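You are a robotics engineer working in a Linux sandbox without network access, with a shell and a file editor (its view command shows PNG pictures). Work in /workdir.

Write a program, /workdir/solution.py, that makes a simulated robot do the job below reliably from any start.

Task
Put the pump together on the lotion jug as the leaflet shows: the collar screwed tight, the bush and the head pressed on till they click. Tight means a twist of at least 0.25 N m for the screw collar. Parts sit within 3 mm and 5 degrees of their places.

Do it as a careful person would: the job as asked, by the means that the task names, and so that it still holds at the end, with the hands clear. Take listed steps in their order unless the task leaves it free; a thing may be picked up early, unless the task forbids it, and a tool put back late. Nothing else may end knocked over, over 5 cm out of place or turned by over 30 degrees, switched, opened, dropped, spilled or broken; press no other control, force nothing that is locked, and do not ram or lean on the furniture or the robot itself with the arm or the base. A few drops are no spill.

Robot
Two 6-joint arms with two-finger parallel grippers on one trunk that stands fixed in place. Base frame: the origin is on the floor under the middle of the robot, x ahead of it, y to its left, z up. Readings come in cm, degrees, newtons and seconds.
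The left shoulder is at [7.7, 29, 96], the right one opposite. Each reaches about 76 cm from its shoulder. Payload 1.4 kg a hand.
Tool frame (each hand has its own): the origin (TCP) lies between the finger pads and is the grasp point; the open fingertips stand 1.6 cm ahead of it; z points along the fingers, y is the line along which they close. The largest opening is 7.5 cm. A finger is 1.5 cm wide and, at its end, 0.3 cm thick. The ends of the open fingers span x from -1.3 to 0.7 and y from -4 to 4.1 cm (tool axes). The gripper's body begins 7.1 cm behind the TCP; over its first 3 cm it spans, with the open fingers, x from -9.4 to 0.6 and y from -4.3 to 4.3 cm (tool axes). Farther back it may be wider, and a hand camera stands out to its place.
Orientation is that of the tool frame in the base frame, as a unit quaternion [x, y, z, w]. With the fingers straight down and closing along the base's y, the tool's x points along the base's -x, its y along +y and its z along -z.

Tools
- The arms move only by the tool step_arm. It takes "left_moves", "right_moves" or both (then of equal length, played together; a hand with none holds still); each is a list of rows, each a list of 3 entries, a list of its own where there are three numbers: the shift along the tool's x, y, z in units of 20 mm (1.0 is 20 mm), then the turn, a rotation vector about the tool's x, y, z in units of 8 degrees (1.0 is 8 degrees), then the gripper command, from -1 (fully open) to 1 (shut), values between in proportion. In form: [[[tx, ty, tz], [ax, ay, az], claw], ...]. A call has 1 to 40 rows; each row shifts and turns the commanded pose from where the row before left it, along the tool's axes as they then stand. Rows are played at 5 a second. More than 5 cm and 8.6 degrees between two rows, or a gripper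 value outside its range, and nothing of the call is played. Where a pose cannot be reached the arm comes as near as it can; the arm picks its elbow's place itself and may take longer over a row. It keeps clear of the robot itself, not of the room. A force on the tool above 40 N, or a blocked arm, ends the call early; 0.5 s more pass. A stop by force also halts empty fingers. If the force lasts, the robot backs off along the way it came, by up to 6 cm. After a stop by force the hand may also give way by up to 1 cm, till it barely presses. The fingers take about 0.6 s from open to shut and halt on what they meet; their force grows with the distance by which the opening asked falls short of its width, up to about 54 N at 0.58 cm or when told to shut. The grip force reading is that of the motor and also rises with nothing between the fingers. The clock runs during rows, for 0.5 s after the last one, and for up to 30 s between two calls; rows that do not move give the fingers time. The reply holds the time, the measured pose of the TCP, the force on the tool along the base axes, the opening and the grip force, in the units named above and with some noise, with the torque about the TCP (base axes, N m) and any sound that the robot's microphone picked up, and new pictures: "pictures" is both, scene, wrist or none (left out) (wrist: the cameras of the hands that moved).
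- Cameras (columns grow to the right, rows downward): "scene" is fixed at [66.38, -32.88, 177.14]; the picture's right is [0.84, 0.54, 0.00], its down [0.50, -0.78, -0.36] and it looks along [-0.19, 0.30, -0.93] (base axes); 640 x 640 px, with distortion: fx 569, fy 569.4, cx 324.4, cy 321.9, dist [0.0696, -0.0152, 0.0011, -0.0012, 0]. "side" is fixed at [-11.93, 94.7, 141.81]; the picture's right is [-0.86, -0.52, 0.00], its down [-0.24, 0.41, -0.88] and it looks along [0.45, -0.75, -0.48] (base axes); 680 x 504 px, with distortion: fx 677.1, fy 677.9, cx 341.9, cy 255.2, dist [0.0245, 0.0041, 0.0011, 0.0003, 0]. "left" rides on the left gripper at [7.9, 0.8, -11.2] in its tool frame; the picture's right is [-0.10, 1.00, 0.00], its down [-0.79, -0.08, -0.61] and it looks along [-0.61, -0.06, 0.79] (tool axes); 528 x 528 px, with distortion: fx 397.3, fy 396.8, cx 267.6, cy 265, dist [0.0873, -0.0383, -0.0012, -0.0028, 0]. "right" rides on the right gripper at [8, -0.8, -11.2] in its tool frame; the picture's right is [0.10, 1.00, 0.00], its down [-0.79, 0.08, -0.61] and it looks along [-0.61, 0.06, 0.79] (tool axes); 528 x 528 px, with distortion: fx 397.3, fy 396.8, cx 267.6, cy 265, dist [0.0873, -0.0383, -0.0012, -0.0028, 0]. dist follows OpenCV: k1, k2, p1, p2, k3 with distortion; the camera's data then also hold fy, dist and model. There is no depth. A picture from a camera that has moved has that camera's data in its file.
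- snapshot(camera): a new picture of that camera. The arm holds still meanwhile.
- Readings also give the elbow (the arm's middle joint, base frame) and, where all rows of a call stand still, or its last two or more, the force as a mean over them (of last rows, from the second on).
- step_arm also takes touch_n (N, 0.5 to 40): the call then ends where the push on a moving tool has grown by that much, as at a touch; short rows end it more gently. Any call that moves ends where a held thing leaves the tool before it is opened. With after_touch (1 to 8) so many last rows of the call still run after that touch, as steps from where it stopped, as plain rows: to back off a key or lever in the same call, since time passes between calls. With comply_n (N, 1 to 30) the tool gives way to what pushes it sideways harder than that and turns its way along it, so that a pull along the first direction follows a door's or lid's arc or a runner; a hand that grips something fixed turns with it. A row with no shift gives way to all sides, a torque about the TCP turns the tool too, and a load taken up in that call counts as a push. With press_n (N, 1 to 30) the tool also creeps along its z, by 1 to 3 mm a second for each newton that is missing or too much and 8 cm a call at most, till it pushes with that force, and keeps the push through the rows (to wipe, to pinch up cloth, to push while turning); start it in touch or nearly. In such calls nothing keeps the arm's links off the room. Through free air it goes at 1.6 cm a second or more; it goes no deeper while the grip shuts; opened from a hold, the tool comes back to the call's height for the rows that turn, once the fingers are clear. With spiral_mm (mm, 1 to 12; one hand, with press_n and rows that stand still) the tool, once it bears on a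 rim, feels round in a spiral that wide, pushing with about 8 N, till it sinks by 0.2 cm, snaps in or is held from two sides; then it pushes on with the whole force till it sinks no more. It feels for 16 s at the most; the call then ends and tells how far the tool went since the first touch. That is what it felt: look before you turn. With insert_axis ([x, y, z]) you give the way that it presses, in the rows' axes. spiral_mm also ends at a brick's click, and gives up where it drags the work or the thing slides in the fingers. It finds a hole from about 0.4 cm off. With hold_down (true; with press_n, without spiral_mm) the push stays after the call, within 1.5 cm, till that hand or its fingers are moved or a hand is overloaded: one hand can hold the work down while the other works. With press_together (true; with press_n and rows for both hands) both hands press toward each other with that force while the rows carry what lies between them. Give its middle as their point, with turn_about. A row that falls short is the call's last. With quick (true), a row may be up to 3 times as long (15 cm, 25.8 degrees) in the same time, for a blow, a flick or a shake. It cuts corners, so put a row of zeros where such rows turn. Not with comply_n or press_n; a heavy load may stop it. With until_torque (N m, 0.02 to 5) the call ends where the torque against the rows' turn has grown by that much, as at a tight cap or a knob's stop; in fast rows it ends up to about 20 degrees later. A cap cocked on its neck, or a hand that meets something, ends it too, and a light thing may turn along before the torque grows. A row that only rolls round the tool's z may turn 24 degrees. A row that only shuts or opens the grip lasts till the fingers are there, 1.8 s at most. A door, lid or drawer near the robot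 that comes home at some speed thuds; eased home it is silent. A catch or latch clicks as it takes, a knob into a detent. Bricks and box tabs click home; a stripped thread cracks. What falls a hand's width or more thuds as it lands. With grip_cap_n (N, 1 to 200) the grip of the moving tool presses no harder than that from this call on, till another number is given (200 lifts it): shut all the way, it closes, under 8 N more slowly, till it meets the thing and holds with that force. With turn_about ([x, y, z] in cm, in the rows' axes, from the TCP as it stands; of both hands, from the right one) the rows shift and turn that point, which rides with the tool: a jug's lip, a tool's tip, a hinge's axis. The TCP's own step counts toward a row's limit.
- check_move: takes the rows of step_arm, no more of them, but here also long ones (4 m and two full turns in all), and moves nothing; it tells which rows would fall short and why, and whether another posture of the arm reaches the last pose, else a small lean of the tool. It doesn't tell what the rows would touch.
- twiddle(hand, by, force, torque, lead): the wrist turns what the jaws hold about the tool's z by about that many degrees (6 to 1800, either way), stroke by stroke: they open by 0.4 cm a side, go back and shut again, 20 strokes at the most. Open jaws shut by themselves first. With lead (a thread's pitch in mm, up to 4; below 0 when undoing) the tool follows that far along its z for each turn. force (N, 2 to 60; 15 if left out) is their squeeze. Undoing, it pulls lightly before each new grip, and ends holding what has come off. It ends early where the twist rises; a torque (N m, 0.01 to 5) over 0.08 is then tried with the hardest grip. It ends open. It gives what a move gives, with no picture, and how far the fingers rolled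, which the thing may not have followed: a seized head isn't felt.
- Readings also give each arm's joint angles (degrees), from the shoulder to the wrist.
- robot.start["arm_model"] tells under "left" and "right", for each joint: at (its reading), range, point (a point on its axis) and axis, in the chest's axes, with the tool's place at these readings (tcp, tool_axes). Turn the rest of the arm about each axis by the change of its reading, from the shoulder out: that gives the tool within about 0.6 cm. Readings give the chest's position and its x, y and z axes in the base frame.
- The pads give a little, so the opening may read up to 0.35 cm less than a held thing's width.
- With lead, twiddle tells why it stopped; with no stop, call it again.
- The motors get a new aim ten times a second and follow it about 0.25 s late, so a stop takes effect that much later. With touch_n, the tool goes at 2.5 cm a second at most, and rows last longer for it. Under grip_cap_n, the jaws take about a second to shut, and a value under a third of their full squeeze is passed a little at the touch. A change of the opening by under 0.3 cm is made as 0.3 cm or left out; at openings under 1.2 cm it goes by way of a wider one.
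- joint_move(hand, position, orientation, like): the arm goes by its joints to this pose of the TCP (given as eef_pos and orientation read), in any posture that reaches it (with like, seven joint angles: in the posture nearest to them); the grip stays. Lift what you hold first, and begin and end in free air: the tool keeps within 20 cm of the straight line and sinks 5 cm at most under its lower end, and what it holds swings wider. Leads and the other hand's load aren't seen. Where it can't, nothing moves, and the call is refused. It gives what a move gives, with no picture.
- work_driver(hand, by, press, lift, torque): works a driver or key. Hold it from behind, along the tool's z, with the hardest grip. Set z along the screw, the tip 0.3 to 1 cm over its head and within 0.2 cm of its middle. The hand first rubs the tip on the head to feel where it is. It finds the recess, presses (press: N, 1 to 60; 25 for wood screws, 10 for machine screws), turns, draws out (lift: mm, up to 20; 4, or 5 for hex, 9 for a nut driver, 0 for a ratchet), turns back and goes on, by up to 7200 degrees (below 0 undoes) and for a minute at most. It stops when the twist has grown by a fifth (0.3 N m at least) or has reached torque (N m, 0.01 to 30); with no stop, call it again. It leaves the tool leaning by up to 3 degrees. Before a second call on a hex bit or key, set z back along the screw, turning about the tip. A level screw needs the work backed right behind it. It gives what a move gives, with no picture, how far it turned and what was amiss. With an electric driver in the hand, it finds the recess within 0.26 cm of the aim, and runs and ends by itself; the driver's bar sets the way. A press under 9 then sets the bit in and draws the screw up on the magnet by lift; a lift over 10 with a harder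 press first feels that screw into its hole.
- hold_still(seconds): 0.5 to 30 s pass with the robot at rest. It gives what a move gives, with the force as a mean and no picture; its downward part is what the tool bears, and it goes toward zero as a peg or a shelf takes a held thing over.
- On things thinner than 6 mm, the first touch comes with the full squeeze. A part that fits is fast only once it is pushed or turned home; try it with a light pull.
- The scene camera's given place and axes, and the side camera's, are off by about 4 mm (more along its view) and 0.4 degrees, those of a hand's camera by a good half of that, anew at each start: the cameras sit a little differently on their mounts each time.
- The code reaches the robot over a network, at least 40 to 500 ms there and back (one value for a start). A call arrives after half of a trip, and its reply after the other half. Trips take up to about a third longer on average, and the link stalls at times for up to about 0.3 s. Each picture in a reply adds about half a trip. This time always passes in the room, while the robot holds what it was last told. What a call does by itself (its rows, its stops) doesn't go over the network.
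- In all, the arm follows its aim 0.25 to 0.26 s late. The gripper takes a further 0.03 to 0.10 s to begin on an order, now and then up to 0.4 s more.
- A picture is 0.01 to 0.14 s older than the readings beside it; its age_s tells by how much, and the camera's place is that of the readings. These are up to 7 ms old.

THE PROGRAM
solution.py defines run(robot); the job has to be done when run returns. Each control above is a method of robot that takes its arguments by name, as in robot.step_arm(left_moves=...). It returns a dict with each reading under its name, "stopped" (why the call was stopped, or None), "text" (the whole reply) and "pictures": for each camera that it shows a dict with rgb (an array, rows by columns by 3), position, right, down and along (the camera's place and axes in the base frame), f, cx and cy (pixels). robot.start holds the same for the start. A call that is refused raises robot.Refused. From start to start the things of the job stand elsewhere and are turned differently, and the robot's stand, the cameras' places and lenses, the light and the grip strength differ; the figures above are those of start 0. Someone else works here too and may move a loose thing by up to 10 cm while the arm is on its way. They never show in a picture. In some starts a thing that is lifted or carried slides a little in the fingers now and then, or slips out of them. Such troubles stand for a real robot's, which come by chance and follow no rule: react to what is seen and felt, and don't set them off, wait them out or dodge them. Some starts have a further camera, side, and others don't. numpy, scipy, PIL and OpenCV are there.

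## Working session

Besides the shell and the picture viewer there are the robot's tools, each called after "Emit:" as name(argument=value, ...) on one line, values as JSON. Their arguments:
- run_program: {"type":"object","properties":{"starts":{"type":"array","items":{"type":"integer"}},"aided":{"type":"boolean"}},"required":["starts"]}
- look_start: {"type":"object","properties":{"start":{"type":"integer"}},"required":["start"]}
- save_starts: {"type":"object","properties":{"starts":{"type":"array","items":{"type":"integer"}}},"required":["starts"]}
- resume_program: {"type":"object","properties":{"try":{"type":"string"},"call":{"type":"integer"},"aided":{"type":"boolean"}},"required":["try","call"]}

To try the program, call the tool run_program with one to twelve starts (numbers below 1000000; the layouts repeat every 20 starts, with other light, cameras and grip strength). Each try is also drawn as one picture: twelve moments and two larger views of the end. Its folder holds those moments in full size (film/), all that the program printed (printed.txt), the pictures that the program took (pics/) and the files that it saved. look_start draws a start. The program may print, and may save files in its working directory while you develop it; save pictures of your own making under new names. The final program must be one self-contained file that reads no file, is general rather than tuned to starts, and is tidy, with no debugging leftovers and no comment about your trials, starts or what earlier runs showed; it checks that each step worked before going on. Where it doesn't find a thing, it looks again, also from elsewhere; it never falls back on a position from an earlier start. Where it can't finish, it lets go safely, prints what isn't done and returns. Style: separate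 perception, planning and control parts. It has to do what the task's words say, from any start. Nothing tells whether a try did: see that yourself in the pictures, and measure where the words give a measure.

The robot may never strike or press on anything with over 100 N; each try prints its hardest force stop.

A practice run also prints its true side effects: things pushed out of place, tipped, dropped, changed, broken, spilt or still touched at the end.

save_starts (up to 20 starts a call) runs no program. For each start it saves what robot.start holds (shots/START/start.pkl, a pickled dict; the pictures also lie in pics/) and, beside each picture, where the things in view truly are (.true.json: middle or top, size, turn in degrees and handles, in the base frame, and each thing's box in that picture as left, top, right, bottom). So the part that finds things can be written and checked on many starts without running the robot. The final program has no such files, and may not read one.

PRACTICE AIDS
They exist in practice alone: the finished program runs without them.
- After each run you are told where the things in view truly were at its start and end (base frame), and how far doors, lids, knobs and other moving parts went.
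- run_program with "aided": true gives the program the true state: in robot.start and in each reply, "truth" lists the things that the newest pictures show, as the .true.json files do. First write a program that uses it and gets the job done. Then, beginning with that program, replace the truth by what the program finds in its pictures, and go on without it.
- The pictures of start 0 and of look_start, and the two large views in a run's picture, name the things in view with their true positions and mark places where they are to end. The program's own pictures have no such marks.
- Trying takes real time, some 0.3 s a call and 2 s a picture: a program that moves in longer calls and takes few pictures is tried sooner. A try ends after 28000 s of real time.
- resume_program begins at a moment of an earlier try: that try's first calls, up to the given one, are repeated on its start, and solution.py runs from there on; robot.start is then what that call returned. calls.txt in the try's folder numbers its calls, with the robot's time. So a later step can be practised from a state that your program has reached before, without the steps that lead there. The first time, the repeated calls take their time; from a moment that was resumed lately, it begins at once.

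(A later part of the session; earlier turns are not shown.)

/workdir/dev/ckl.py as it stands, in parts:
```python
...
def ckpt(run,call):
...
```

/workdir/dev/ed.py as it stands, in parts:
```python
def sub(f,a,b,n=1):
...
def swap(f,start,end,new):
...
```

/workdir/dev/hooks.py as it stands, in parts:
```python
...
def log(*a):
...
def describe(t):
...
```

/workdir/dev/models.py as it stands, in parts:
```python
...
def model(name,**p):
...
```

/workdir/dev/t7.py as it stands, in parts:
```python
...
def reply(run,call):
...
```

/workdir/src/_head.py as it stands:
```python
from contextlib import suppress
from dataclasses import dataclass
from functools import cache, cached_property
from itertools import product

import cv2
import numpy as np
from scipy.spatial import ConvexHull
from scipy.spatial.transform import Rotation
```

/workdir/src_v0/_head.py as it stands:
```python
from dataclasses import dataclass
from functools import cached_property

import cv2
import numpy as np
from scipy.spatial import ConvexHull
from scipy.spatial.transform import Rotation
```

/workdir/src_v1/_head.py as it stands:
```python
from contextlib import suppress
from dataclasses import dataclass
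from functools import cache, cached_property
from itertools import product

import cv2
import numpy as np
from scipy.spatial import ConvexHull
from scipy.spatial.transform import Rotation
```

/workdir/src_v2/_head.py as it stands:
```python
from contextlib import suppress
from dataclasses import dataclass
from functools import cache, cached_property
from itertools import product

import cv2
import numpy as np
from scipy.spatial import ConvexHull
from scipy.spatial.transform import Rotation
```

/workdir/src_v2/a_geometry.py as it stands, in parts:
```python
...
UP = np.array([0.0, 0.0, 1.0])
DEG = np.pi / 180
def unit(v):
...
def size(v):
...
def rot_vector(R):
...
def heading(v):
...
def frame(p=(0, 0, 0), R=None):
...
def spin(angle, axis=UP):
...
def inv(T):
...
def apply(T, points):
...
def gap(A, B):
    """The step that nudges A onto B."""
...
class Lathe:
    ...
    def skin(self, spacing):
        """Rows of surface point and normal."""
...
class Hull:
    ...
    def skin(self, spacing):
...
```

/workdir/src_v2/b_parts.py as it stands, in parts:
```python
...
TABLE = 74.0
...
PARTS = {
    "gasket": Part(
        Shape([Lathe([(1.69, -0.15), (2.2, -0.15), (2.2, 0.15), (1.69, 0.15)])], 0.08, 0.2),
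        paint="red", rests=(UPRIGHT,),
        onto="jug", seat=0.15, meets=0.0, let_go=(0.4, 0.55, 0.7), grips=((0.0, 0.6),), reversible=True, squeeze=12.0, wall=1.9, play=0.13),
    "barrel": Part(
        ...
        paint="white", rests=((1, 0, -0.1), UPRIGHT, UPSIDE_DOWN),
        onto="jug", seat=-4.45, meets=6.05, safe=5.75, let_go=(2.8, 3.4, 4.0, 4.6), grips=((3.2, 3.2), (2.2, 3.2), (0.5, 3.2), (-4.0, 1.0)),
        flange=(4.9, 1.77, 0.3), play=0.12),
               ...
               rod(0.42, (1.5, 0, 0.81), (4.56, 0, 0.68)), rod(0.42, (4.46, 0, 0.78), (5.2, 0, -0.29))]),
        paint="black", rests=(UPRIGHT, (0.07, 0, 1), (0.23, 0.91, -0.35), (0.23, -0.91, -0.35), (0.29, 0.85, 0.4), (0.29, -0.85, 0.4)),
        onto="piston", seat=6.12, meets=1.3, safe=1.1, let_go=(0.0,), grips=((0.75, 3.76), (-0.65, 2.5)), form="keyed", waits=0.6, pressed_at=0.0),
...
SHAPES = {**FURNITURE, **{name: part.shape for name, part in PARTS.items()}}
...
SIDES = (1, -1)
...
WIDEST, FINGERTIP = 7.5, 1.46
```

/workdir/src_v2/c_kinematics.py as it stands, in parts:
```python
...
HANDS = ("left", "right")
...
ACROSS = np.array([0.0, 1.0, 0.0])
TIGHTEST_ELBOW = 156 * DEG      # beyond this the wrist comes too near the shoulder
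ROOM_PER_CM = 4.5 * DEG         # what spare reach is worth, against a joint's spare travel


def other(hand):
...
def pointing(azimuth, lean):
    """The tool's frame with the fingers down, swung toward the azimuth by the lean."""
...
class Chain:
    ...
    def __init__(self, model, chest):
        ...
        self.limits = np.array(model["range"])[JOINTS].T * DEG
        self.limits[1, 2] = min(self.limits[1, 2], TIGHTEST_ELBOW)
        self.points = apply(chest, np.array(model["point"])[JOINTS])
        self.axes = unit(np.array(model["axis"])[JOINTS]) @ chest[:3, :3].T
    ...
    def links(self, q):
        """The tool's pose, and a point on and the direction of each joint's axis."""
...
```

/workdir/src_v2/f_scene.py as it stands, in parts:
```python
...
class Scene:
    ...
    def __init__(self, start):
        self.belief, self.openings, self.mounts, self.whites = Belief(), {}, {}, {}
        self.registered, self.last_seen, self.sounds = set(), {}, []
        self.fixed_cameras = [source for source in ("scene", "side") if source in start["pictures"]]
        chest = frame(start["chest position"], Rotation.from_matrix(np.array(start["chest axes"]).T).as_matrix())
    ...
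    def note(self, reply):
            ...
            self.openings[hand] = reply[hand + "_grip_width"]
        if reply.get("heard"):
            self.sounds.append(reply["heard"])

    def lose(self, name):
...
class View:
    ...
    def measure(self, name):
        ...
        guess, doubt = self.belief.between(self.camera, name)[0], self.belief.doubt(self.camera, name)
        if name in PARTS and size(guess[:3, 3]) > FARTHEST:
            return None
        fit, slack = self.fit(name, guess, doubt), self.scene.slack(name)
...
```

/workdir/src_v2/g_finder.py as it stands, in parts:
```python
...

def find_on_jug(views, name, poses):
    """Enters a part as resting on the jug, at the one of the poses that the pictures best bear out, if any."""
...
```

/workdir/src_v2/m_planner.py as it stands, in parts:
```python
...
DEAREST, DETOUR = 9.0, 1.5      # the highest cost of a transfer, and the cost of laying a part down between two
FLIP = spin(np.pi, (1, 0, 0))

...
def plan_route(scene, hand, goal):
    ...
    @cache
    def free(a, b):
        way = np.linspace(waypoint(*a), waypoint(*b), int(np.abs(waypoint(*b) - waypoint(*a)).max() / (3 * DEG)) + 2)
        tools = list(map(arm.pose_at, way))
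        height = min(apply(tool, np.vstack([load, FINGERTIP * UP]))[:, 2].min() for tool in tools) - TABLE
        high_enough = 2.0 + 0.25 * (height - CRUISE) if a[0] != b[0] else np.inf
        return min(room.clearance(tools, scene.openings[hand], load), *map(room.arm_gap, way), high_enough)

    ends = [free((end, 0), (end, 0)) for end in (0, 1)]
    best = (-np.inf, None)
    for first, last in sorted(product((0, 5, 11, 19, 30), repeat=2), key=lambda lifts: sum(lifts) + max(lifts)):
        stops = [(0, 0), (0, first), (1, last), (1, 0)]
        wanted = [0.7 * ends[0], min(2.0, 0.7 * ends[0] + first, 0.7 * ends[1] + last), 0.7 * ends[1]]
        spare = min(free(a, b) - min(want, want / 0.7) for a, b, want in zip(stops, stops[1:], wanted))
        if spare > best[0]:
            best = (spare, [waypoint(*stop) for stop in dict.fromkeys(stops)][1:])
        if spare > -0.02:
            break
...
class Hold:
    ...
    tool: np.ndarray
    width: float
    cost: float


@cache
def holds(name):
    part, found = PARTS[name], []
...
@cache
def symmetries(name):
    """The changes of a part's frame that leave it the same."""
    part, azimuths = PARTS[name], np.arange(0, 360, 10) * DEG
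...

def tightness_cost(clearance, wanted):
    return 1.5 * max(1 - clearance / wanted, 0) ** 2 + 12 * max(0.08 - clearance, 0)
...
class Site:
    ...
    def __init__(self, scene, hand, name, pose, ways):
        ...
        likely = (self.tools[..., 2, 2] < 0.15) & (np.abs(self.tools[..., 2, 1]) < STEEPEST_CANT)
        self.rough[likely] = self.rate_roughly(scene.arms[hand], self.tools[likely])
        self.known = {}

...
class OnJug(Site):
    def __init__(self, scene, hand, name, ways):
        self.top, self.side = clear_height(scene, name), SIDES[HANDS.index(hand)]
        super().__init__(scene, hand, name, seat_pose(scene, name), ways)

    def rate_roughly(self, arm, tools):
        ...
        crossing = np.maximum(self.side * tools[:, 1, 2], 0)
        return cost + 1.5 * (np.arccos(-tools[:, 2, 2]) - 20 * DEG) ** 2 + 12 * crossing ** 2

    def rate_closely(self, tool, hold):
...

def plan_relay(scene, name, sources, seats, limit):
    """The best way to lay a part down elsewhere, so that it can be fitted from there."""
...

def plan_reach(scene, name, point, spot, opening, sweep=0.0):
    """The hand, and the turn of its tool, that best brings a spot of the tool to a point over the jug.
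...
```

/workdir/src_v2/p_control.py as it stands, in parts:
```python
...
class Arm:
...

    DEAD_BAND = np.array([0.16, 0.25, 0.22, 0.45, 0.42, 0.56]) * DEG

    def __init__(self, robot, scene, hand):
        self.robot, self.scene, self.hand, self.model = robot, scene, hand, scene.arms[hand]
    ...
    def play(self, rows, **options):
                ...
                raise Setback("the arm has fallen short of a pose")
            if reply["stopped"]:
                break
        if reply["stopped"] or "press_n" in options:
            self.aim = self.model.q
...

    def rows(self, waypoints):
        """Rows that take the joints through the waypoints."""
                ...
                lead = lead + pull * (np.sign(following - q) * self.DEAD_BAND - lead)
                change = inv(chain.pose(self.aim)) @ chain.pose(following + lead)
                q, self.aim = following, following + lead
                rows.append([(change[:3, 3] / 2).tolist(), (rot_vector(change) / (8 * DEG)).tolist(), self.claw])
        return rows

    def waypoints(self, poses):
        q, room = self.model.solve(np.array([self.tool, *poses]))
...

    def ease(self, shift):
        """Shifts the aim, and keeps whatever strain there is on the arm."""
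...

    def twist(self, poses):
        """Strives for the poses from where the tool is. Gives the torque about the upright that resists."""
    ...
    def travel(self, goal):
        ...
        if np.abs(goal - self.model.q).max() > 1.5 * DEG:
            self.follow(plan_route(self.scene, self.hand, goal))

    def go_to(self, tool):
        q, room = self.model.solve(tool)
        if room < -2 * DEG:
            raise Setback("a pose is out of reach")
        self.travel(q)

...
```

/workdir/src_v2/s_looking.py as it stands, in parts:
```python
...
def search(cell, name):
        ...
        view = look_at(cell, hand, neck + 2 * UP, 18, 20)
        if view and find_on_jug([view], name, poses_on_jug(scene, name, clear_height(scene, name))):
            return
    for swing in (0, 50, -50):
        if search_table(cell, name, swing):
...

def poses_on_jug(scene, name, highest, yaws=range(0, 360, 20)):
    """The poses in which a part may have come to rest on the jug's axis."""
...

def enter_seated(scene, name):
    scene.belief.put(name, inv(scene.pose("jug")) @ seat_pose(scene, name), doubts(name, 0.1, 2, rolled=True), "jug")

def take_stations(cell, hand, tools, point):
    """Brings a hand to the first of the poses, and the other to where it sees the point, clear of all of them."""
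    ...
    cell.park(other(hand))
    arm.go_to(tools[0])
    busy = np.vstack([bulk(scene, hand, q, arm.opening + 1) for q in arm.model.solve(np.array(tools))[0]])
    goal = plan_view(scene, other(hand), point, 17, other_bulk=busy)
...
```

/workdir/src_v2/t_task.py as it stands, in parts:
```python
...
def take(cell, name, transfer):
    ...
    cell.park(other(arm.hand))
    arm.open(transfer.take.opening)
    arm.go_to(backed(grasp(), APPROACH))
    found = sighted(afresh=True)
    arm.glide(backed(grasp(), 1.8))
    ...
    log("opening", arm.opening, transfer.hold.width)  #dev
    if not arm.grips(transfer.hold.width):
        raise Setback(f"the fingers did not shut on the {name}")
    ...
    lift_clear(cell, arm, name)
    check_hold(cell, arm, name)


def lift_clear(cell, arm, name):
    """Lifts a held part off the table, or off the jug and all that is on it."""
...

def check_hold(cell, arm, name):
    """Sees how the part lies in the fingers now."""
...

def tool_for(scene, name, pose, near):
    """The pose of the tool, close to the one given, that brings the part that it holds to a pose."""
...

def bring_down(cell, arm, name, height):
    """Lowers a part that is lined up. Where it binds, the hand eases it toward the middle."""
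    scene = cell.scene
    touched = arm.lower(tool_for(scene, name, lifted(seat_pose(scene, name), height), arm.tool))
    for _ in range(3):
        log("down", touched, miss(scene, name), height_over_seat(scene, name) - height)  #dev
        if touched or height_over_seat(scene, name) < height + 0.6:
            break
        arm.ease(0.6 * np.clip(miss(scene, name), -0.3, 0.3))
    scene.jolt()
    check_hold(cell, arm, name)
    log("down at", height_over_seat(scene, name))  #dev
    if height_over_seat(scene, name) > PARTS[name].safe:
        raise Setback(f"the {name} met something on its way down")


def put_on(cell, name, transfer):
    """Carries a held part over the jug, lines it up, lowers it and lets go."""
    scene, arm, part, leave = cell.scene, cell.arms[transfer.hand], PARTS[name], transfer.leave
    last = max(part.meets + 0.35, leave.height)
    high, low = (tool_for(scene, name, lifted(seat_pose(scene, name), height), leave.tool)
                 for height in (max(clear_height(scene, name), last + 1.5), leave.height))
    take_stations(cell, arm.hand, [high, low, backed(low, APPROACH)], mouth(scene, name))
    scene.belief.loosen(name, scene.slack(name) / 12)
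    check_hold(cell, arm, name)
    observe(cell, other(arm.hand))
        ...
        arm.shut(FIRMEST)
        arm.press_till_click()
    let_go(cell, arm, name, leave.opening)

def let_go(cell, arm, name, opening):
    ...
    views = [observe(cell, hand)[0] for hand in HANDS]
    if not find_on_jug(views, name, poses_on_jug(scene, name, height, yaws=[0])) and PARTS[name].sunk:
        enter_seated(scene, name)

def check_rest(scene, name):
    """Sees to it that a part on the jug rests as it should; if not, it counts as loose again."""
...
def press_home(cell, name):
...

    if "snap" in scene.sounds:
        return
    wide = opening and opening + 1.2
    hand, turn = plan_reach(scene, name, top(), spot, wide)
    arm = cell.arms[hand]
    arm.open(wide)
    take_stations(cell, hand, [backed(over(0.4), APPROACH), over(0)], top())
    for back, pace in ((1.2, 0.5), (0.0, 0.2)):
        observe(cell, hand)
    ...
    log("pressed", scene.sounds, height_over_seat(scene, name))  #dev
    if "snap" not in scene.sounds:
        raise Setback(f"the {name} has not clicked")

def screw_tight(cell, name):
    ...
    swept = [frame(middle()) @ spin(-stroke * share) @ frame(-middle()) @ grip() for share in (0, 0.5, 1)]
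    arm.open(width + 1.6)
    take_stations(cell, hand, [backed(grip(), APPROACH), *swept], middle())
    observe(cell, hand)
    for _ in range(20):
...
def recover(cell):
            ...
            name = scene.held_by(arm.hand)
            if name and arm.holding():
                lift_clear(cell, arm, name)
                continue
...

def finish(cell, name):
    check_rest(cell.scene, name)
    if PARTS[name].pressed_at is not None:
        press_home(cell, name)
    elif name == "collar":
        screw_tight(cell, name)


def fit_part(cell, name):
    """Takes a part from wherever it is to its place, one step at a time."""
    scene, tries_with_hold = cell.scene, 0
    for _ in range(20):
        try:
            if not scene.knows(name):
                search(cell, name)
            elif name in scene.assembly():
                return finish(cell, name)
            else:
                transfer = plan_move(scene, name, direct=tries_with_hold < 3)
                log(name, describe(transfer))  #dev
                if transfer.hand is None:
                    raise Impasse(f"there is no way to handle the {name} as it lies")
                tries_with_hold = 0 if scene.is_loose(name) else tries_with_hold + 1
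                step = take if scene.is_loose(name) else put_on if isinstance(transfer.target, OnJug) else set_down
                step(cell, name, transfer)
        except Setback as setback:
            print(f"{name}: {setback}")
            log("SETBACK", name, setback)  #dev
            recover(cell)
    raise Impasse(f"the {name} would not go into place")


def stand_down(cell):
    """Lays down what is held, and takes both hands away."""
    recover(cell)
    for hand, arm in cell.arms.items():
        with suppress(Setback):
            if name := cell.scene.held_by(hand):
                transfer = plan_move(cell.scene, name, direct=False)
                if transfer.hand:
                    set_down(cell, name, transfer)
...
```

View /workdir/pics/v.png

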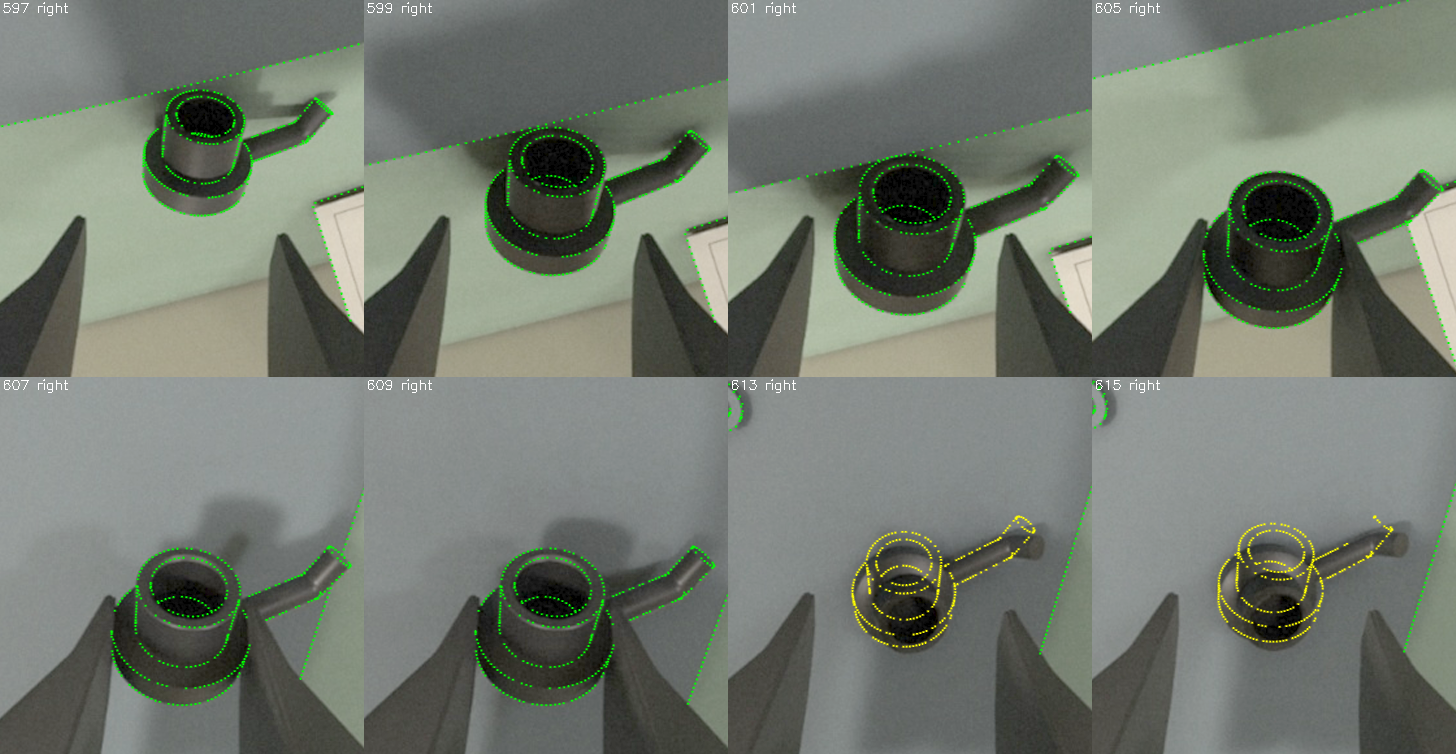

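```bash
cd /workdir; cat > /tmp/e1.py <<'EOF'
exec(open('/workdir/dev/ed.py').read())
# ---- kinematics
sub('c_kinematics.py','''ROOM_PER_CM''','''FARTHEST_ACROSS = 70 * DEG      # beyond this the arm comes too near the trunk
ROOM_PER_CM''',0) if False else None
sub('c_kinematics.py','''TIGHTEST_ELBOW = 156 * DEG      # beyond this the wrist comes too near the shoulder
''','''TIGHTEST_ELBOW = 156 * DEG      # beyond this the wrist comes too near the shoulder
FARTHEST_ACROSS = 71 * DEG      # beyond this the arm comes too near the trunk
''')
sub('c_kinematics.py','''        self.limits[1, 2] = min(self.limits[1, 2], TIGHTEST_ELBOW)
''','''        self.limits[1, [0, 2]] = np.minimum(self.limits[1, [0, 2]], [FARTHEST_ACROSS, TIGHTEST_ELBOW])
''')
# ---- parts
sub('b_parts.py',', (0.29, 0.85, 0.4), (0.29, -0.85, 0.4))',')')
sub('b_parts.py','safe=5.75','safe=5.6')
# ---- scene
sub('f_scene.py','''        self.registered, self.last_seen, self.sounds = set(), {}, []
''','''        self.registered, self.last_seen, self.mishaps = set(), {}, []
        self.sounds, self.clicks_due = [], 0
''')
sub('f_scene.py','''        if reply.get("heard"):
            self.sounds.append(reply["heard"])
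''','''        for sound in filter(None, (reply.get("heard") or "").split(", ")):
            self.sounds.append(sound)
            self.clicks_due = max(self.clicks_due + (sound == "pop") - (sound == "snap"), 0)
''')
sub('f_scene.py','''        if name in PARTS and size(guess[:3, 3]) > FARTHEST:
''','''        if name in PARTS and (size(guess[:3, 3]) > FARTHEST or PARTS[name].sunk and name in self.scene.assembly()):
''')
# ---- planner
swap('m_planner.py','''    @cache
    def free(a, b):''','''    ends = [free(''','''    @cache
    def free(a, b):
        """The least gap on a straight way, which is looked at the more closely the tighter it gets."""
        start, end, share, least = waypoint(*a), waypoint(*b), 0.0, np.inf
        length = np.abs(end - start) @ LEVERS + 1e-6
        while True:
            q = start + min(share, 1) * (end - start)
            tool = arm.pose_at(q)
            height = apply(tool, np.vstack([load, FINGERTIP * UP]))[:, 2].min() - TABLE
            clearance = min(room.clearance(tool, scene.openings[hand], load), room.arm_gap(q))
            least = min(least, clearance, 2.0 + 0.25 * (height - CRUISE) if a[0] != b[0] else np.inf)
            if share >= 1:
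                return least
            share += 1.5 * max(clearance, 0.8) / length

''')
sub('m_planner.py','''FLIP = spin(''','''LEVERS = np.array([55, 55, 45, 25, 20, 12])     # how far the hand may be from each joint
FLIP = spin(''')
sub('m_planner.py','''    width: float
    cost: float


@cache''','''    width: float
    cost: float
    makeshift: bool = False


@cache''')
sub('m_planner.py','''@cache
def symmetries(name):''','''def makeshift_holds(name, pose):
    """Holds round the middle of a part from all sides, which leave it to settle between the fingers as it will."""
    shape, found = SHAPES[name], []
    for azimuth, lean, (x, z) in product(range(0, 360, 15), range(-50, 61, 10), BITES):
        tool = frame(shape.centre, pose[:3, :3].T) @ pointing(azimuth * DEG, lean * DEG) @ frame([-x, 0, -z])
        across = apply(inv(tool), shape.corners)[:, 1]
        if (width := np.ptp(across)) < WIDEST - 1.5:
            found.append(Hold(tool @ frame([0, across.min() + width / 2, 0]), width, z + 0.5 * width, makeshift=True))
    return found


@cache
def symmetries(name):''')
sub('m_planner.py','''def tightness_cost(''','''def mishap_cost(scene, hand, tools):
    """The cost of trying much the same poses as have gone wrong before."""
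    cost = np.zeros(len(tools))
    for failed in (tool for each, tool in scene.mishaps if each == hand):
        nearby = np.linalg.norm(tools[:, :3, 3] - failed[:3, 3], axis=1) < 5
        cost += nearby * (0.2 + 0.7 * np.exp(-2 * np.sum((tools - failed)[:, :3, :3] ** 2, (1, 2))))
    return cost


def tightness_cost(''')
sub('m_planner.py','''        self.rough[likely] = self.rate_roughly(scene.arms[hand], self.tools[likely])
''','''        tools = self.tools[likely]
        self.rough[likely] = self.rate_roughly(scene.arms[hand], tools) + mishap_cost(scene, hand, tools)
''')
sub('m_planner.py','''        self.top, self.side = clear_height(scene, name), SIDES[HANDS.index(hand)]
''','''        self.top, self.side, self.mount = clear_height(scene, name), SIDES[HANDS.index(hand)], scene.mounts[hand]
''')
sub('m_planner.py','''        return cost + 1.5 * (np.arccos(-tools[:, 2, 2]) - 20 * DEG) ** 2 + 12 * crossing ** 2
''','''        seen_end_on = unit(tools[:, :3, :3] @ self.mount[:3, 3])[:, 2] > np.cos(29 * DEG)
        return cost + 1.5 * (np.arccos(-tools[:, 2, 2]) - 20 * DEG) ** 2 + 12 * crossing ** 2 + 1.5 * seen_end_on
''')
swap('m_planner.py','def plan_relay(','def plan_reach(','''def spare_places(scene, name):
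    """The poses in which a part can be laid down for a while."""
    others = scene.solids([name])
    for spot, rest in product(free_spots(scene, name), list(resting_poses(name))):
        points = apply(frame(spot) @ rest, SHAPES[name].corners) + [0, 0, 0.35]
        steady = np.ptp(points[:, 2]) < 8
        if steady and all(shape.distance(apply(inv(place), points)).min() > 0.3 for shape, place in others):
            yield frame(spot) @ rest


def plan_relay(scene, name, sources, limit):
    """The best way to lay a part down elsewhere, so that it can be fitted from there, or from a further place."""
    poses, best = list(spare_places(scene, name)), Transfer(cost=limit)
    if not poses:
        return best
    seats = {hand: OnJug(scene, hand, name, holds(name)) for hand in HANDS}
    sites = {hand: [OnTable(scene, hand, name, pose, holds(name)) for pose in poses] for hand in HANDS}
    direct = np.min([[rough_costs(site, seats[hand]).min() for site in sites[hand]] for hand in HANDS], 0)
    indirect = DEAREST + np.array([tilt(pose) for pose in poses])
    for hand in HANDS:
        rough = np.array([site.rough.min(1) for site in sites[hand]])
        onward = (rough + direct[:, None]).min(0) + [hold.cost for hold in holds(name)]
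        indirect = np.minimum(indirect, 2 * DETOUR + (rough + onward).min(1))

    def target(hand, k):
        ways = sources[hand].holds
        return sites[hand][k] if ways is holds(name) else OnTable(scene, hand, name, poses[k], ways)

    options = sorted((rough_costs(source, target(hand, k)).min() + min(direct[k], indirect[k]), hand, k)
                     for hand, source in sources.items() for k in range(len(poses)))
    for rough, hand, k in options[:30]:
        if rough + DETOUR < best.cost and (first := plan_transfer(hand, sources[hand], target(hand, k), 2 * DEAREST)).hand:
            first.cost += DETOUR + cheapest(plan_transfer(each, sites[each][k], seats[each], indirect[k]) for each in HANDS).cost
            best = cheapest([best, first])
    return best


def plan_move(scene, name, direct=True):
    """The next transfer of a part: onto the jug if that is easy enough, else to a better place on the table."""
    holder, pose, best = scene.belief.parents[name], scene.pose(name), Transfer()

    def sources(ways):
        return {holder: InHand(scene, holder, name)} if holder else {
            hand: OnTable(scene, hand, name, pose, ways) for hand in HANDS}

    proper = sources(holds(name))
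    if direct:
        best = cheapest(plan_transfer(hand, source, OnJug(scene, hand, name, source.holds)) for hand, source in proper.items())
    if best.cost > 5.0:
        relay = plan_relay(scene, name, proper, best.cost if best.hand else np.inf)
        best = relay if relay.hand else best
    if not holder and (best.hand is None or best.take.cost > DEAREST):
        relay = plan_relay(scene, name, sources(makeshift_holds(name, pose)), best.cost if best.hand else np.inf)
        best = relay if relay.hand else best
    return best


''')
# ---- control
sub('p_control.py','''    DEAD_BAND = np.array([0.16, 0.25, 0.22, 0.45, 0.42, 0.56]) * DEG
''','''    DEAD_BAND = np.array([0.16, 0.25, 0.22, 0.45, 0.42, 0.56]) * DEG
    STIFFNESS = np.array([270, 270, 310, 12.7, 12.7, 9.0])      # N m per radian
''')
sub('p_control.py','''        if reply["stopped"] or "press_n" in options:''','''        if reply["stopped"]:''')
sub('p_control.py','''    def rows(self, waypoints):''','''    def rows_to(self, aim):
        """Rows that take the aim of the joints straight to a new one."""
        chain, rows = self.model.chain, []
        whole = gap(chain.pose(self.aim), chain.pose(aim))
        for following in np.linspace(self.aim, aim, int(max(size(whole[:3]) / 3.5, size(whole[3:]) / (7 * DEG))) + 2)[1:]:
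            change, self.aim = inv(chain.pose(self.aim)) @ chain.pose(following), following
            rows.append([(change[:3, 3] / 2).tolist(), (rot_vector(change) / (8 * DEG)).tolist(), self.claw])
        return rows

    def rows(self, waypoints):''')
swap('p_control.py','''                change = inv(chain.pose(self.aim)) @ chain.pose(following + lead)''','''        return rows

    def waypoints''','''                rows += self.rows_to(following + lead)
                q = following
''')
swap('p_control.py','''    def ease(self, shift):''','''    def twist(''','''    def withdraw(self):
        """Backs off until the empty fingers, open or shut, are clear of everything."""
        room = Room(self.scene, self.hand)
        for _ in range(0 if self.scene.held_by(self.hand) else 3):
            if min(room.clearance(self.tool, width) for width in (0, self.opening)) < 1.5:
                self.back_off(3.0)

    def press_till_click(self, point, travel):
        """Goes down by the travel and presses on a point, harder each time, and then takes the push off.

        Each joint is aimed as far past its place as the push bends it, so that the push is straight down.
        """
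        self.trace(self.line(lifted(self.tool, -travel), 0.2))
        home, (_, points, axes) = self.aim, self.model.chain.links(self.model.q)
        give = np.sum(np.cross(point - points, -UP) * axes, 1) / 100 / self.STIFFNESS
        for force in range(6, 35, 4):
            if not self.scene.clicks_due or self.play(self.rows_to(home + force * give) + self.still(2))["stopped"]:
                break
        self.play(self.rows_to(home) + self.still(2))

''')
sub('p_control.py','''            self.follow(plan_route(self.scene, self.hand, goal))

    def go_to(self, tool):
        q, room = self.model.solve(tool)
        if room < -2 * DEG:
            raise Setback("a pose is out of reach")
''','''            self.withdraw()
            self.follow(plan_route(self.scene, self.hand, goal))

    def go_to(self, tool, opening=None):
        q, room = self.model.solve(tool)
        if room < -2 * DEG:
            raise Setback("a pose is out of reach")
        if opening is not None:
            self.withdraw()
            self.open(opening)
''')
# ---- looking
sub('s_looking.py','''        if view and find_on_jug([view], name, poses_on_jug(scene, name, clear_height(scene, name))):
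            return
''','''        if view and see_on_jug(scene, [view], name, clear_height(scene, name)):
            return
''')
swap('s_looking.py','def poses_on_jug(','def enter_seated(','''def see_on_jug(scene, views, name, highest, yaws=range(0, 360, 20)):
    """Looks for a part on the jug's axis, up to a height over its seat. One that has sunk out of sight is not found."""
    part, seat = PARTS[name], seat_pose(scene, name)
    if part.form == "ball":
        if not part.sunk and any(shows_at(view, name, mouth(scene, name)) for view in views):
            enter_seated(scene, name)
        return scene.knows(name)
    seats = [seat @ spin(yaw * DEG) for yaw in yaws] if part.form == "keyed" else [seat]
    heights = {0.0, *np.arange(part.waits, highest + 0.5, 0.5)}
    if find_on_jug(views, name, [lifted(pose, height) for pose in seats for height in heights]) and part.sunk:
        if apply(scene.pose(name), part.shape.corners)[:, 2].max() < mouth(scene, name)[2] + 1.0:
            enter_seated(scene, name)
    return scene.knows(name)


''')
sub('s_looking.py','def take_stations(cell, hand, tools, point):','def take_stations(cell, hand, tools, point, opening=None):')
sub('s_looking.py','''    arm.go_to(tools[0])
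''','''    arm.go_to(tools[0], opening)
''')
sub('g_finder.py','''def find_on_jug(''','''def shows_at(view, name, point):
    """Whether a small part's colour shows in a level opening of its own size."""
    disc = SHAPES[name].skin[:, 0] * [0.8, 0.8, 0]
    pixels, seen = view.sees(point + disc + 0.05 * UP, [name])
    log("  shows", name, seen.mean(), view.likeness(name, pixels).mean())  #dev
    return seen.mean() > 0.5 and view.likeness(name, pixels[seen]).mean() > 0.12


def find_on_jug(''')
# ---- task
sub('t_task.py','''    arm.open(transfer.take.opening)
    arm.go_to(backed(grasp(), APPROACH))
''','''    arm.go_to(backed(grasp(), APPROACH), transfer.take.opening)
''')
swap('t_task.py','''    if not arm.grips(transfer.hold.width):''','''def lift_clear(''','''    if not (arm.opening > 0.15 if transfer.hold.makeshift else arm.grips(transfer.hold.width)):
        raise Setback(f"the fingers did not shut on the {name}")
    scene.sounds.clear()
    scene.belief.attach(name, arm.hand)
    if transfer.hold.makeshift:
        scene.belief.loosen(name, doubts(name, 0.3, 15))
    else:
        meant, aligned = inv(transfer.take.tool) @ planned, not (PARTS[name].wall or PARTS[name].form == "ball")
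        scene.belief.loosen(name, doubts(name, 0.15, 3))
        scene.belief.constrain(arm.hand, name, lambda pose: (pose - meant)[1, 2:], (DEG if aligned else 9, 0.06))
    lift_clear(cell, arm, name)
    check_hold(cell, arm, name)


''')
swap('t_task.py','''def check_hold(''','''def tool_for(''','''def check_hold(cell, arm, name, strict=True):
    """Sees how the part lies in the fingers now. Gives what the picture shows to be there."""
    scene = cell.scene
    scene.belief.loosen(name, scene.slack(name) / 100 + doubts(name, 0.02, 0.3))
    view, seen = observe(cell, arm.hand)
    if not seen[name]:
        scene.belief.loosen(name, 2 * scene.slack(name))
        seen[name] = view.measure(name)
    if not arm.holding() or strict and seen[name] is False:
        raise Setback(f"the {name} is not in the fingers as it was")
    return seen


''')
sub('t_task.py','''    check_hold(cell, arm, name)
    arm.glide(tool_for(scene, name, lifted(pose, 1.0), arm.tool), 0.3)
    check_hold(cell, arm, name)
''','''    check_hold(cell, arm, name, strict=False)
    arm.glide(tool_for(scene, name, lifted(pose, 1.0), arm.tool), 0.3)
    check_hold(cell, arm, name, strict=False)
''')
sub('t_task.py','''        check_hold(cell, arm, name)
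        observe(cell, other(arm.hand))
        off, turn''','''        sights = check_hold(cell, arm, name), observe(cell, other(arm.hand))[1]
        if not any(seen[thing] for seen in sights for thing in ("jug", PARTS[name].onto)):
            raise Setback("the jug cannot be made out")
        off, turn''')
swap('t_task.py','''def bring_down(''','''def put_on(''','''def bring_down(cell, arm, name, height):
    """Lowers a part that is lined up. Where it lands on the rim, it is tried again a little to this side or that."""
    scene, part, start = cell.scene, PARTS[name], arm.tool
    outward, probe = spin(heading(start[:3, 3] - arm.model.chain.base)), max(height, part.safe - 0.7)

    def at(level, shift):
        return frame(apply(outward, [*shift, 0])) @ tool_for(scene, name, lifted(seat_pose(scene, name), level), start)

    for attempt, shift in enumerate(((-0.03, 0), (-0.2, 0), (-0.05, 0.2), (-0.05, -0.2), (0.16, 0))):
        if attempt:
            arm.glide(at(part.meets + 1.0, shift), 0.3)
        arm.lower(at(probe, shift))
        log("down", attempt, miss(scene, name), height_over_seat(scene, name), "probe", probe)  #dev
        if height_over_seat(scene, name) < part.safe:
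            if probe > height + 0.1:
                arm.lower(at(height, shift))
            break
    scene.jolt()
    check_hold(cell, arm, name)
    log("down at", height_over_seat(scene, name), "for", height)  #dev
    if height_over_seat(scene, name) > part.safe + 0.1:
        raise Setback(f"the {name} met something on its way down")


''')
sub('t_task.py','''        arm.press_till_click()
    let_go(''','''        arm.press_till_click(scene.pose(name)[:3, 3], height_over_seat(scene, name))
    let_go(''')
swap('t_task.py','''    if not find_on_jug(views, name, poses_on_jug''','''def check_rest(''','''    if not see_on_jug(scene, views, name, height, yaws=[0]):
        if "snap" in scene.sounds or PARTS[name].sunk and "thud" not in scene.sounds:
            enter_seated(scene, name)


''')
sub('t_task.py','''    if "snap" in scene.sounds:
        return
    wide''','''    wide''')
sub('t_task.py','''    arm.open(wide)
    take_stations(cell, hand, [backed(over(0.4), APPROACH), over(0)], top())
''','''    take_stations(cell, hand, [backed(over(0.4), APPROACH), over(0)], top(), wide)
''')
sub('t_task.py','''    arm.press_till_click()
''','''    arm.press_till_click(top(), apply(start, spot)[2] - top()[2] + PARTS[name].waits)
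''')
sub('t_task.py','''    if "snap" not in scene.sounds:
        raise Setback(f"the {name} has not clicked")''','''    if scene.clicks_due:
        raise Setback(f"the {name} has not clicked")''')
sub('t_task.py','''    arm.open(width + 1.6)
    take_stations(cell, hand, [backed(grip(), APPROACH), *swept], middle())
''','''    take_stations(cell, hand, [backed(grip(), APPROACH), *swept], middle(), width + 1.6)
''')
sub('t_task.py','''            if name and arm.holding():
''','''            if name and arm.holding() and "snap" not in scene.sounds:
''')
swap('t_task.py','''def finish(cell, name):''','''def stand_down(''','''def finish(cell, name):
    """Makes fast a part that rests on the jug. One that has clicked is never pulled off again."""
    if "snap" not in cell.scene.sounds:
        check_rest(cell.scene, name)
    if PARTS[name].pressed_at is not None and cell.scene.clicks_due:
        press_home(cell, name)
    elif name == "collar":
        screw_tight(cell, name)


def move_part(cell, name, transfer):
    """Carries out the next piece of a transfer, and remembers where it went wrong if it does."""
    loose = cell.scene.is_loose(name)
    try:
        (take if loose else put_on if isinstance(transfer.target, OnJug) else set_down)(cell, name, transfer)
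    except Setback:
        cell.scene.mishaps.append((transfer.hand, (transfer.take if loose else transfer.leave).tool))
        raise


def fit_part(cell, name):
    """Takes a part from wherever it is to its place, one step at a time."""
    scene, patience = cell.scene, 0
    scene.mishaps.clear()
    scene.clicks_due += PARTS[name].pressed_at is not None
    for _ in range(30):
        try:
            if not scene.knows(name):
                search(cell, name)
            elif name in scene.assembly():
                return finish(cell, name)
            else:
                transfer = plan_move(scene, name, direct=scene.is_loose(name) or patience > 0 or PARTS[name].form == "ball")
                log(name, describe(transfer))  #dev
                if transfer.hand is None:
                    raise Impasse(f"there is no way to handle the {name} as it lies")
                patience = 3 * (not transfer.hold.makeshift) if scene.is_loose(name) else patience - 1
                move_part(cell, name, transfer)
        except Setback as setback:
            print(f"{name}: {setback}")
            log("SETBACK", name, setback)  #dev
            recover(cell)
    raise Impasse(f"the {name} would not go into place")


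''')
sub('t_task.py','scene, patience = cell.scene, 0','scene, patience = cell.scene, 3')
sub('t_task.py','''    scene.mishaps.clear()
''','''    scene.mishaps.clear()
    scene.sounds.clear()
''')
EOF
python /tmp/e1.py && cat dev/t6.py && cat > dev/t9.py <<'EOF'
exec(open('/workdir/dev/ckl.py').read())
for run,call,name in (('024_start5',294,'bush'),('024_start5',139,'spring'),('024_start11',131,'spring'),('024_start11',543,'clip'),('024_start8',593,'head'),('024_start8',617,'head')):
    cell=ckpt(run,call);sc=cell.scene;t0=time.time()
    t=plan_move(sc,name);print(run,name,describe(t),t.hand and (t.hold.makeshift,round(t.take.cost,1),'to tilt %.0f'%(tilt(t.target.pose)/DEG),t.target.pose[:3,3]),'%.1fs'%(time.time()-t0))
EOF
OMP_NUM_THREADS=1 python dev/t9.py
```

```text
exec(open('/workdir/dev/lib.py').read());exec(open('/workdir/dev/hooks.py').read())
def truth_scene(s):
    sc=Scene(load_start(s));T={short(t) if 'board' not in n else n:t for n,t in truth(s).items()}
    if 'jug' not in T:
        st=load_start(s);find_workplace(View(sc,'scene',st['pictures']['scene']))
    for n,t in T.items():
        if n: sc.belief.put(n,true_pose(n,t),spread(.1,1))
    return sc
if __name__=='__main__':
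  for s in map(int,sys.argv[1].split(',')):
    sc=truth_scene(s)
    if not all(map(sc.knows,('jug',*BOARDS))): print(s,'no furniture');continue
    o=[]
    for n in PARTS:
        t0=time.time();t=plan_move(sc,n)
        if t.hand and isinstance(t.target,OnTable):
            sc.belief.put(n,t.target.pose,spread(.1,1));t2=plan_move(sc,n);o.append('%s RELAY %s to %s tilt %.0f then %s (%.0fs)'%(n,describe(t),t.target.pose[:2,3].round(),tilt(t.target.pose)/DEG,describe(t2),time.time()-t0))
        elif t.cost>3.5: o.append('%s %s (%.0fs)'%(n,describe(t),time.time()-t0))
        sc.belief.put(n,inv(sc.pose('jug'))@lifted(seat_pose(sc,n),PARTS[n].waits),spread(.1,1),'jug')
        j=sc.pose(n)[:3,3]
        f=lambda r:'NONE' if r[0] is None else '%s%.0f'%(r[0][0],np.arccos(-r[1][2,2])/DEG)
        if n=='bush': o.append('press '+f(plan_reach(sc,n,j+[0,0,.9],(.6,0,1.46),2.3)))
        if n=='collar': o.append('screw '+f(plan_reach(sc,n,j+[0,0,-.6],(0,0,.6),7,80*DEG)))
        sc.belief.put(n,inv(sc.pose('jug'))@seat_pose(sc,n),spread(.1,1),'jug')
    print(s,' | '.join(o),flush=True)
024_start5 bush OnJug r 3.0 6/2>-71/70 h0.7 w3.2 (False, np.float64(0.0), 'to tilt 0', array([42.72,  7.02, 88.26])) 0.1s
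024_start5 spring OnJug l 2.9 81/20>-1/70 h4.8 w2.5 (False, np.float64(1.0), 'to tilt 0', array([42.8 ,  6.77, 83.4 ])) 1.0s
024_start11 spring OnJug l 3.4 16/21>80/70 h5.3 w2.5 (False, np.float64(0.2), 'to tilt 0', array([53.3 , -3.25, 83.4 ])) 1.0s
024_start11 clip OnTable r 14.0 30/50>-58/11 h0.0 w3.4 (True, np.float64(1.9), 'to tilt 90', array([ 44.64, -24.32,  76.08])) 5.9s
024_start8 head OnTable r 9.8 -23/43>-23/43 h0.0 w3.8 (False, np.float64(0.9), 'to tilt 70', array([ 47.02, -29.47,  76.48])) 3.2s
024_start8 head OnTable r 15.0 -15/30>44/32 h0.0 w2.5 (False, np.float64(0.2), 'to tilt 176', array([44.78,  9.51, 75.45])) 3.1s
```

```bash
cd /workdir
python build.py dev "ck='024_start19:483:head,024_start11:543:clip,024_start8:593:head,024_start5:139:spring:bush'"; ls runs/024_start19/ck runs/024_start11/ck runs/024_start8/ck runs/024_start5/ck | tr '\n' ' ' | cut -c1-1200
```

```text
2769 lines
runs/024_start11/ck: 108.pkl 119.pkl 131.pkl 143.pkl 167.pkl 192.pkl 221.pkl 230.pkl 24.pkl 304.pkl 316.pkl 342.pkl 35.pkl 353.pkl 367.pkl 386.pkl 398.pkl 412.pkl 51.pkl 516.pkl 528.pkl 540.pkl 543.pkl 63.pkl 85.pkl  runs/024_start19/ck: 120.pkl 140.pkl 152.pkl 164.pkl 17.pkl 176.pkl 198.pkl 210.pkl 232.pkl 243.pkl 257.pkl 27.pkl 275.pkl 286.pkl 308.pkl 408.pkl 41.pkl 420.pkl 432.pkl 438.pkl 449.pkl 471.pkl 483.pkl 500.pkl 519.pkl 525.pkl 53.pkl 536.pkl 568.pkl 65.pkl 77.pkl 98.pkl  runs/024_start5/ck: 105.pkl 111.pkl 117.pkl 127.pkl 139.pkl 151.pkl 172.pkl 18.pkl 201.pkl 226.pkl 235.pkl 246.pkl 268.pkl 280.pkl 294.pkl 299.pkl 30.pkl 303.pkl 307.pkl 311.pkl 315.pkl 319.pkl 323.pkl 327.pkl 331.pkl 335.pkl 339.pkl 343.pkl 347.pkl 351.pkl 355.pkl 359.pkl 363.pkl 367.pkl 371.pkl 42.pkl 54.pkl 62.pkl 73.pkl 99.pkl  runs/024_start8/ck: 107.pkl 130.pkl 153.pkl 162.pkl 173.pkl 197.pkl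 209.pkl 22.pkl 221.pkl 233.pkl 249.pkl 258.pkl 33.pkl 334.pkl 346.pkl 368.pkl 379.pkl 393.pkl 412.pkl 424.pkl 438.pkl 49.pkl 540.pkl 552.pkl 564.pkl 567.pkl 579.pkl 593.pkl 605.pkl 61.pkl 613.pkl 617.pkl 628.pkl 636.pkl 641.pkl 653.pkl 662.pkl 670.pkl 675.pkl 686.pkl 69.pkl 694.pkl 699.pkl 710.pkl 719.pkl 724
```

Emit:
resume_program(try="024_start19", call=483, aided=true)

```text
start 19: the program ran to its end; ended at 1110 s after 31 calls; force stops 0; side effects: none; picture: runs/026_start19/film.png
truly, at the start (base frame, cm): neck gasket middle [44.4, 7.6, 75.7], turned -100.0 degrees; pump barrel middle [60.7, 4.9, 76.5], turned -43.0 degrees; steel ball middle [65.7, 24.8, 74.7], turned 11.0 degrees; pump spring middle [49.4, 12.7, 77.0], turned -65.0 degrees; pump piston middle [44.3, 19.7, 78.3], turned 106.0 degrees; blue ball middle [41.7, -49.2, 75.4], turned 26.0 degrees; lock clip middle [49.3, -46.1, 75.8], turned -100.0 degrees; guide bush middle [63.5, -28.7, 75.7], turned -14.0 degrees; screw collar middle [45.7, -31.5, 75.9], turned 84.0 degrees; pump head middle [60.1, -50.7, 76.2], turned -127.0 degrees; parts board middle [51.8, -41.0, 75.0], turned -89.0 degrees
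truly, at the end (base frame, cm): neck gasket middle [52.5, -13.0, 86.7], turned 131.0 degrees; pump barrel middle [52.5, -13.0, 82.1], turned 9.0 degrees; steel ball middle [52.5, -13.0, 81.2], turned -50.0 degrees; pump spring middle [52.5, -13.1, 83.4], turned -97.0 degrees; pump piston middle [52.5, -13.1, 89.1], turned 73.0 degrees; blue ball middle [52.6, -13.0, 91.8], turned 68.0 degrees; lock clip middle [53.3, -13.1, 90.2], turned -92.0 degrees; guide bush middle [52.5, -13.0, 88.3], turned 5.0 degrees; screw collar middle [52.5, -13.0, 86.3], turned -86.0 degrees; pump head middle [50.7, -12.9, 92.6], turned -94.0 degrees; parts board middle [51.8, -41.0, 75.0], turned -89.0 degrees
```

Emit:
resume_program(try="024_start11", call=543, aided=true)

```text
start 11: the program ran to its end; ended at 1896 s after 255 calls; force stops 0; side effects: none; picture: runs/027_start11/film.png
truly, at the start (base frame, cm): neck gasket middle [47.3, 19.1, 75.7], turned -85.0 degrees; pump barrel middle [64.9, 14.9, 76.4], turned -143.0 degrees; steel ball middle [53.7, 12.7, 74.7], turned 162.0 degrees; pump spring middle [37.5, 32.3, 75.2], turned -74.0 degrees; pump piston middle [43.7, 32.2, 78.3], turned 109.0 degrees; blue ball middle [62.8, -39.5, 75.4], turned 171.0 degrees; lock clip middle [66.5, -34.4, 75.3], turned -7.0 degrees; guide bush middle [41.8, -17.9, 75.3], turned -86.0 degrees; screw collar middle [38.5, -39.6, 75.7], turned -4.0 degrees; pump head middle [53.1, -37.2, 76.2], turned 19.0 degrees; parts board middle [52.5, -32.0, 75.0], turned -90.0 degrees; parts board middle [53.7, 26.6, 76.1], turned -85.0 degrees
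truly, at the end (base frame, cm): neck gasket middle [52.5, -3.0, 86.7], turned -48.0 degrees; pump barrel middle [52.5, -3.0, 82.1], turned 14.0 degrees; steel ball middle [52.5, -3.0, 81.2], turned -155.0 degrees; pump spring middle [52.5, -3.0, 83.4], turned 6.0 degrees; pump piston middle [52.5, -3.0, 89.1], turned 81.0 degrees; blue ball middle [52.5, -3.0, 91.8], turned -155.0 degrees; lock clip middle [53.3, -3.0, 90.2], turned -95.0 degrees; guide bush middle [52.5, -3.0, 88.3], turned -144.0 degrees; screw collar middle [52.5, -3.0, 86.3], turned 156.0 degrees; pump head middle [50.7, -2.9, 92.7], turned -93.0 degrees; parts board middle [52.5, -31.9, 75.0], turned -90.0 degrees; parts board middle [53.7, 26.6, 76.1], turned -85.0 degrees
solution.py:2657: RuntimeWarning: invalid value encountered in arccos
  f=lambda T:'-' if T is None else '%.0f/%.0f'%(heading(np.cross(T[:3,1],UP))/DEG,np.arccos(-T[2,2])/DEG)
```

Emit:
resume_program(try="024_start8", call=593, aided=true)

```text
start 8: the program ran to its end; ended at 1997 s after 284 calls; force stops 0; side effects: none; picture: runs/028_start8/film.png
truly, at the start (base frame, cm): neck gasket middle [44.9, 20.8, 75.7], turned -86.0 degrees; pump barrel middle [76.9, 30.4, 75.7], turned 159.0 degrees; steel ball middle [62.5, 22.9, 75.5], turned -8.0 degrees; pump spring middle [49.6, 28.0, 77.0], turned -166.0 degrees; pump piston middle [40.5, 35.2, 78.3], turned 40.0 degrees; blue ball middle [41.4, -39.3, 75.4], turned -84.0 degrees; lock clip middle [50.3, -30.3, 75.8], turned -150.0 degrees; guide bush middle [40.0, -34.5, 75.7], turned -76.0 degrees; screw collar middle [40.6, -26.2, 75.8], turned -41.0 degrees; pump head middle [68.5, -35.4, 75.3], turned 114.0 degrees; lotion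 jug middle [52.5, -3.0, 80.9], turned -90.0 degrees; jug holder middle [52.5, -3.0, 75.5], turned -90.0 degrees; parts board middle [52.2, -35.6, 75.0], turned -104.0 degrees; parts board middle [51.4, 28.2, 76.1], turned -86.0 degrees
truly, at the end (base frame, cm): neck gasket middle [52.4, -3.0, 86.7], turned -36.0 degrees; pump barrel middle [52.4, -3.0, 82.1], turned 88.0 degrees; pump spring middle [52.4, -2.9, 83.4], turned 160.0 degrees; pump piston middle [52.4, -3.0, 89.1], turned -43.0 degrees; blue ball middle [52.4, -3.0, 91.8], turned -38.0 degrees; lock clip middle [53.3, -3.0, 90.2], turned -91.0 degrees; guide bush middle [52.4, -3.0, 88.3], turned -39.0 degrees; screw collar middle [52.5, -3.0, 86.3], turned 130.0 degrees; pump head middle [48.6, -27.5, 76.1], turned 115.0 degrees; parts board middle [52.1, -35.6, 75.0], turned -104.0 degrees; parts board middle [51.4, 28.2, 76.1], turned -86.0 degrees
```

Emit:
resume_program(try="024_start5", call=139, aided=true)

```text
start 5: the program ran to its end; ended at 549 s after 117 calls; force stops 0; side effects: none; picture: runs/029_start5/film.png
truly, at the start (base frame, cm): neck gasket middle [34.0, 29.8, 75.7], turned -96.0 degrees; pump barrel middle [57.2, 43.8, 75.8], turned 76.0 degrees; steel ball middle [37.2, 40.6, 75.5], turned 71.0 degrees; pump spring middle [50.5, 19.8, 75.2], turned 173.0 degrees; pump piston middle [39.6, 33.7, 78.3], turned -108.0 degrees; blue ball middle [37.9, -17.3, 75.4], turned -177.0 degrees; lock clip middle [45.3, -21.7, 75.8], turned 95.0 degrees; guide bush middle [28.6, -20.5, 75.5], turned 81.0 degrees; screw collar middle [55.5, -34.3, 75.7], turned 176.0 degrees; pump head middle [55.5, -22.6, 75.4], turned -87.0 degrees; parts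 board middle [41.7, 36.1, 76.1], turned -96.0 degrees; lotion jug middle [42.5, 7.0, 80.9], turned -90.0 degrees; jug holder middle [42.5, 7.0, 75.5], turned -90.0 degrees; parts board middle [43.0, -22.2, 75.0], turned -92.0 degrees
truly, at the end (base frame, cm): neck gasket middle [42.5, 6.9, 86.8], turned 149.0 degrees; pump barrel middle [42.4, 6.9, 82.2], turned -68.0 degrees; steel ball middle [42.4, 6.9, 81.2], turned -135.0 degrees; pump spring middle [42.4, 6.9, 83.4], turned 15.0 degrees; pump piston middle [42.4, 6.9, 89.2], turned -148.0 degrees; blue ball middle [37.9, -17.3, 75.4], turned -177.0 degrees; lock clip middle [45.3, -21.7, 75.8], turned 95.0 degrees; guide bush middle [42.4, 6.9, 88.3], turned -14.0 degrees; screw collar middle [55.5, -34.3, 75.7], turned 176.0 degrees; pump head middle [55.5, -22.6, 75.4], turned -87.0 degrees; parts board middle [41.7, 36.0, 76.1], turned -96.0 degrees; parts board middle [43.0, -22.2, 75.0], turned -92.0 degrees
```

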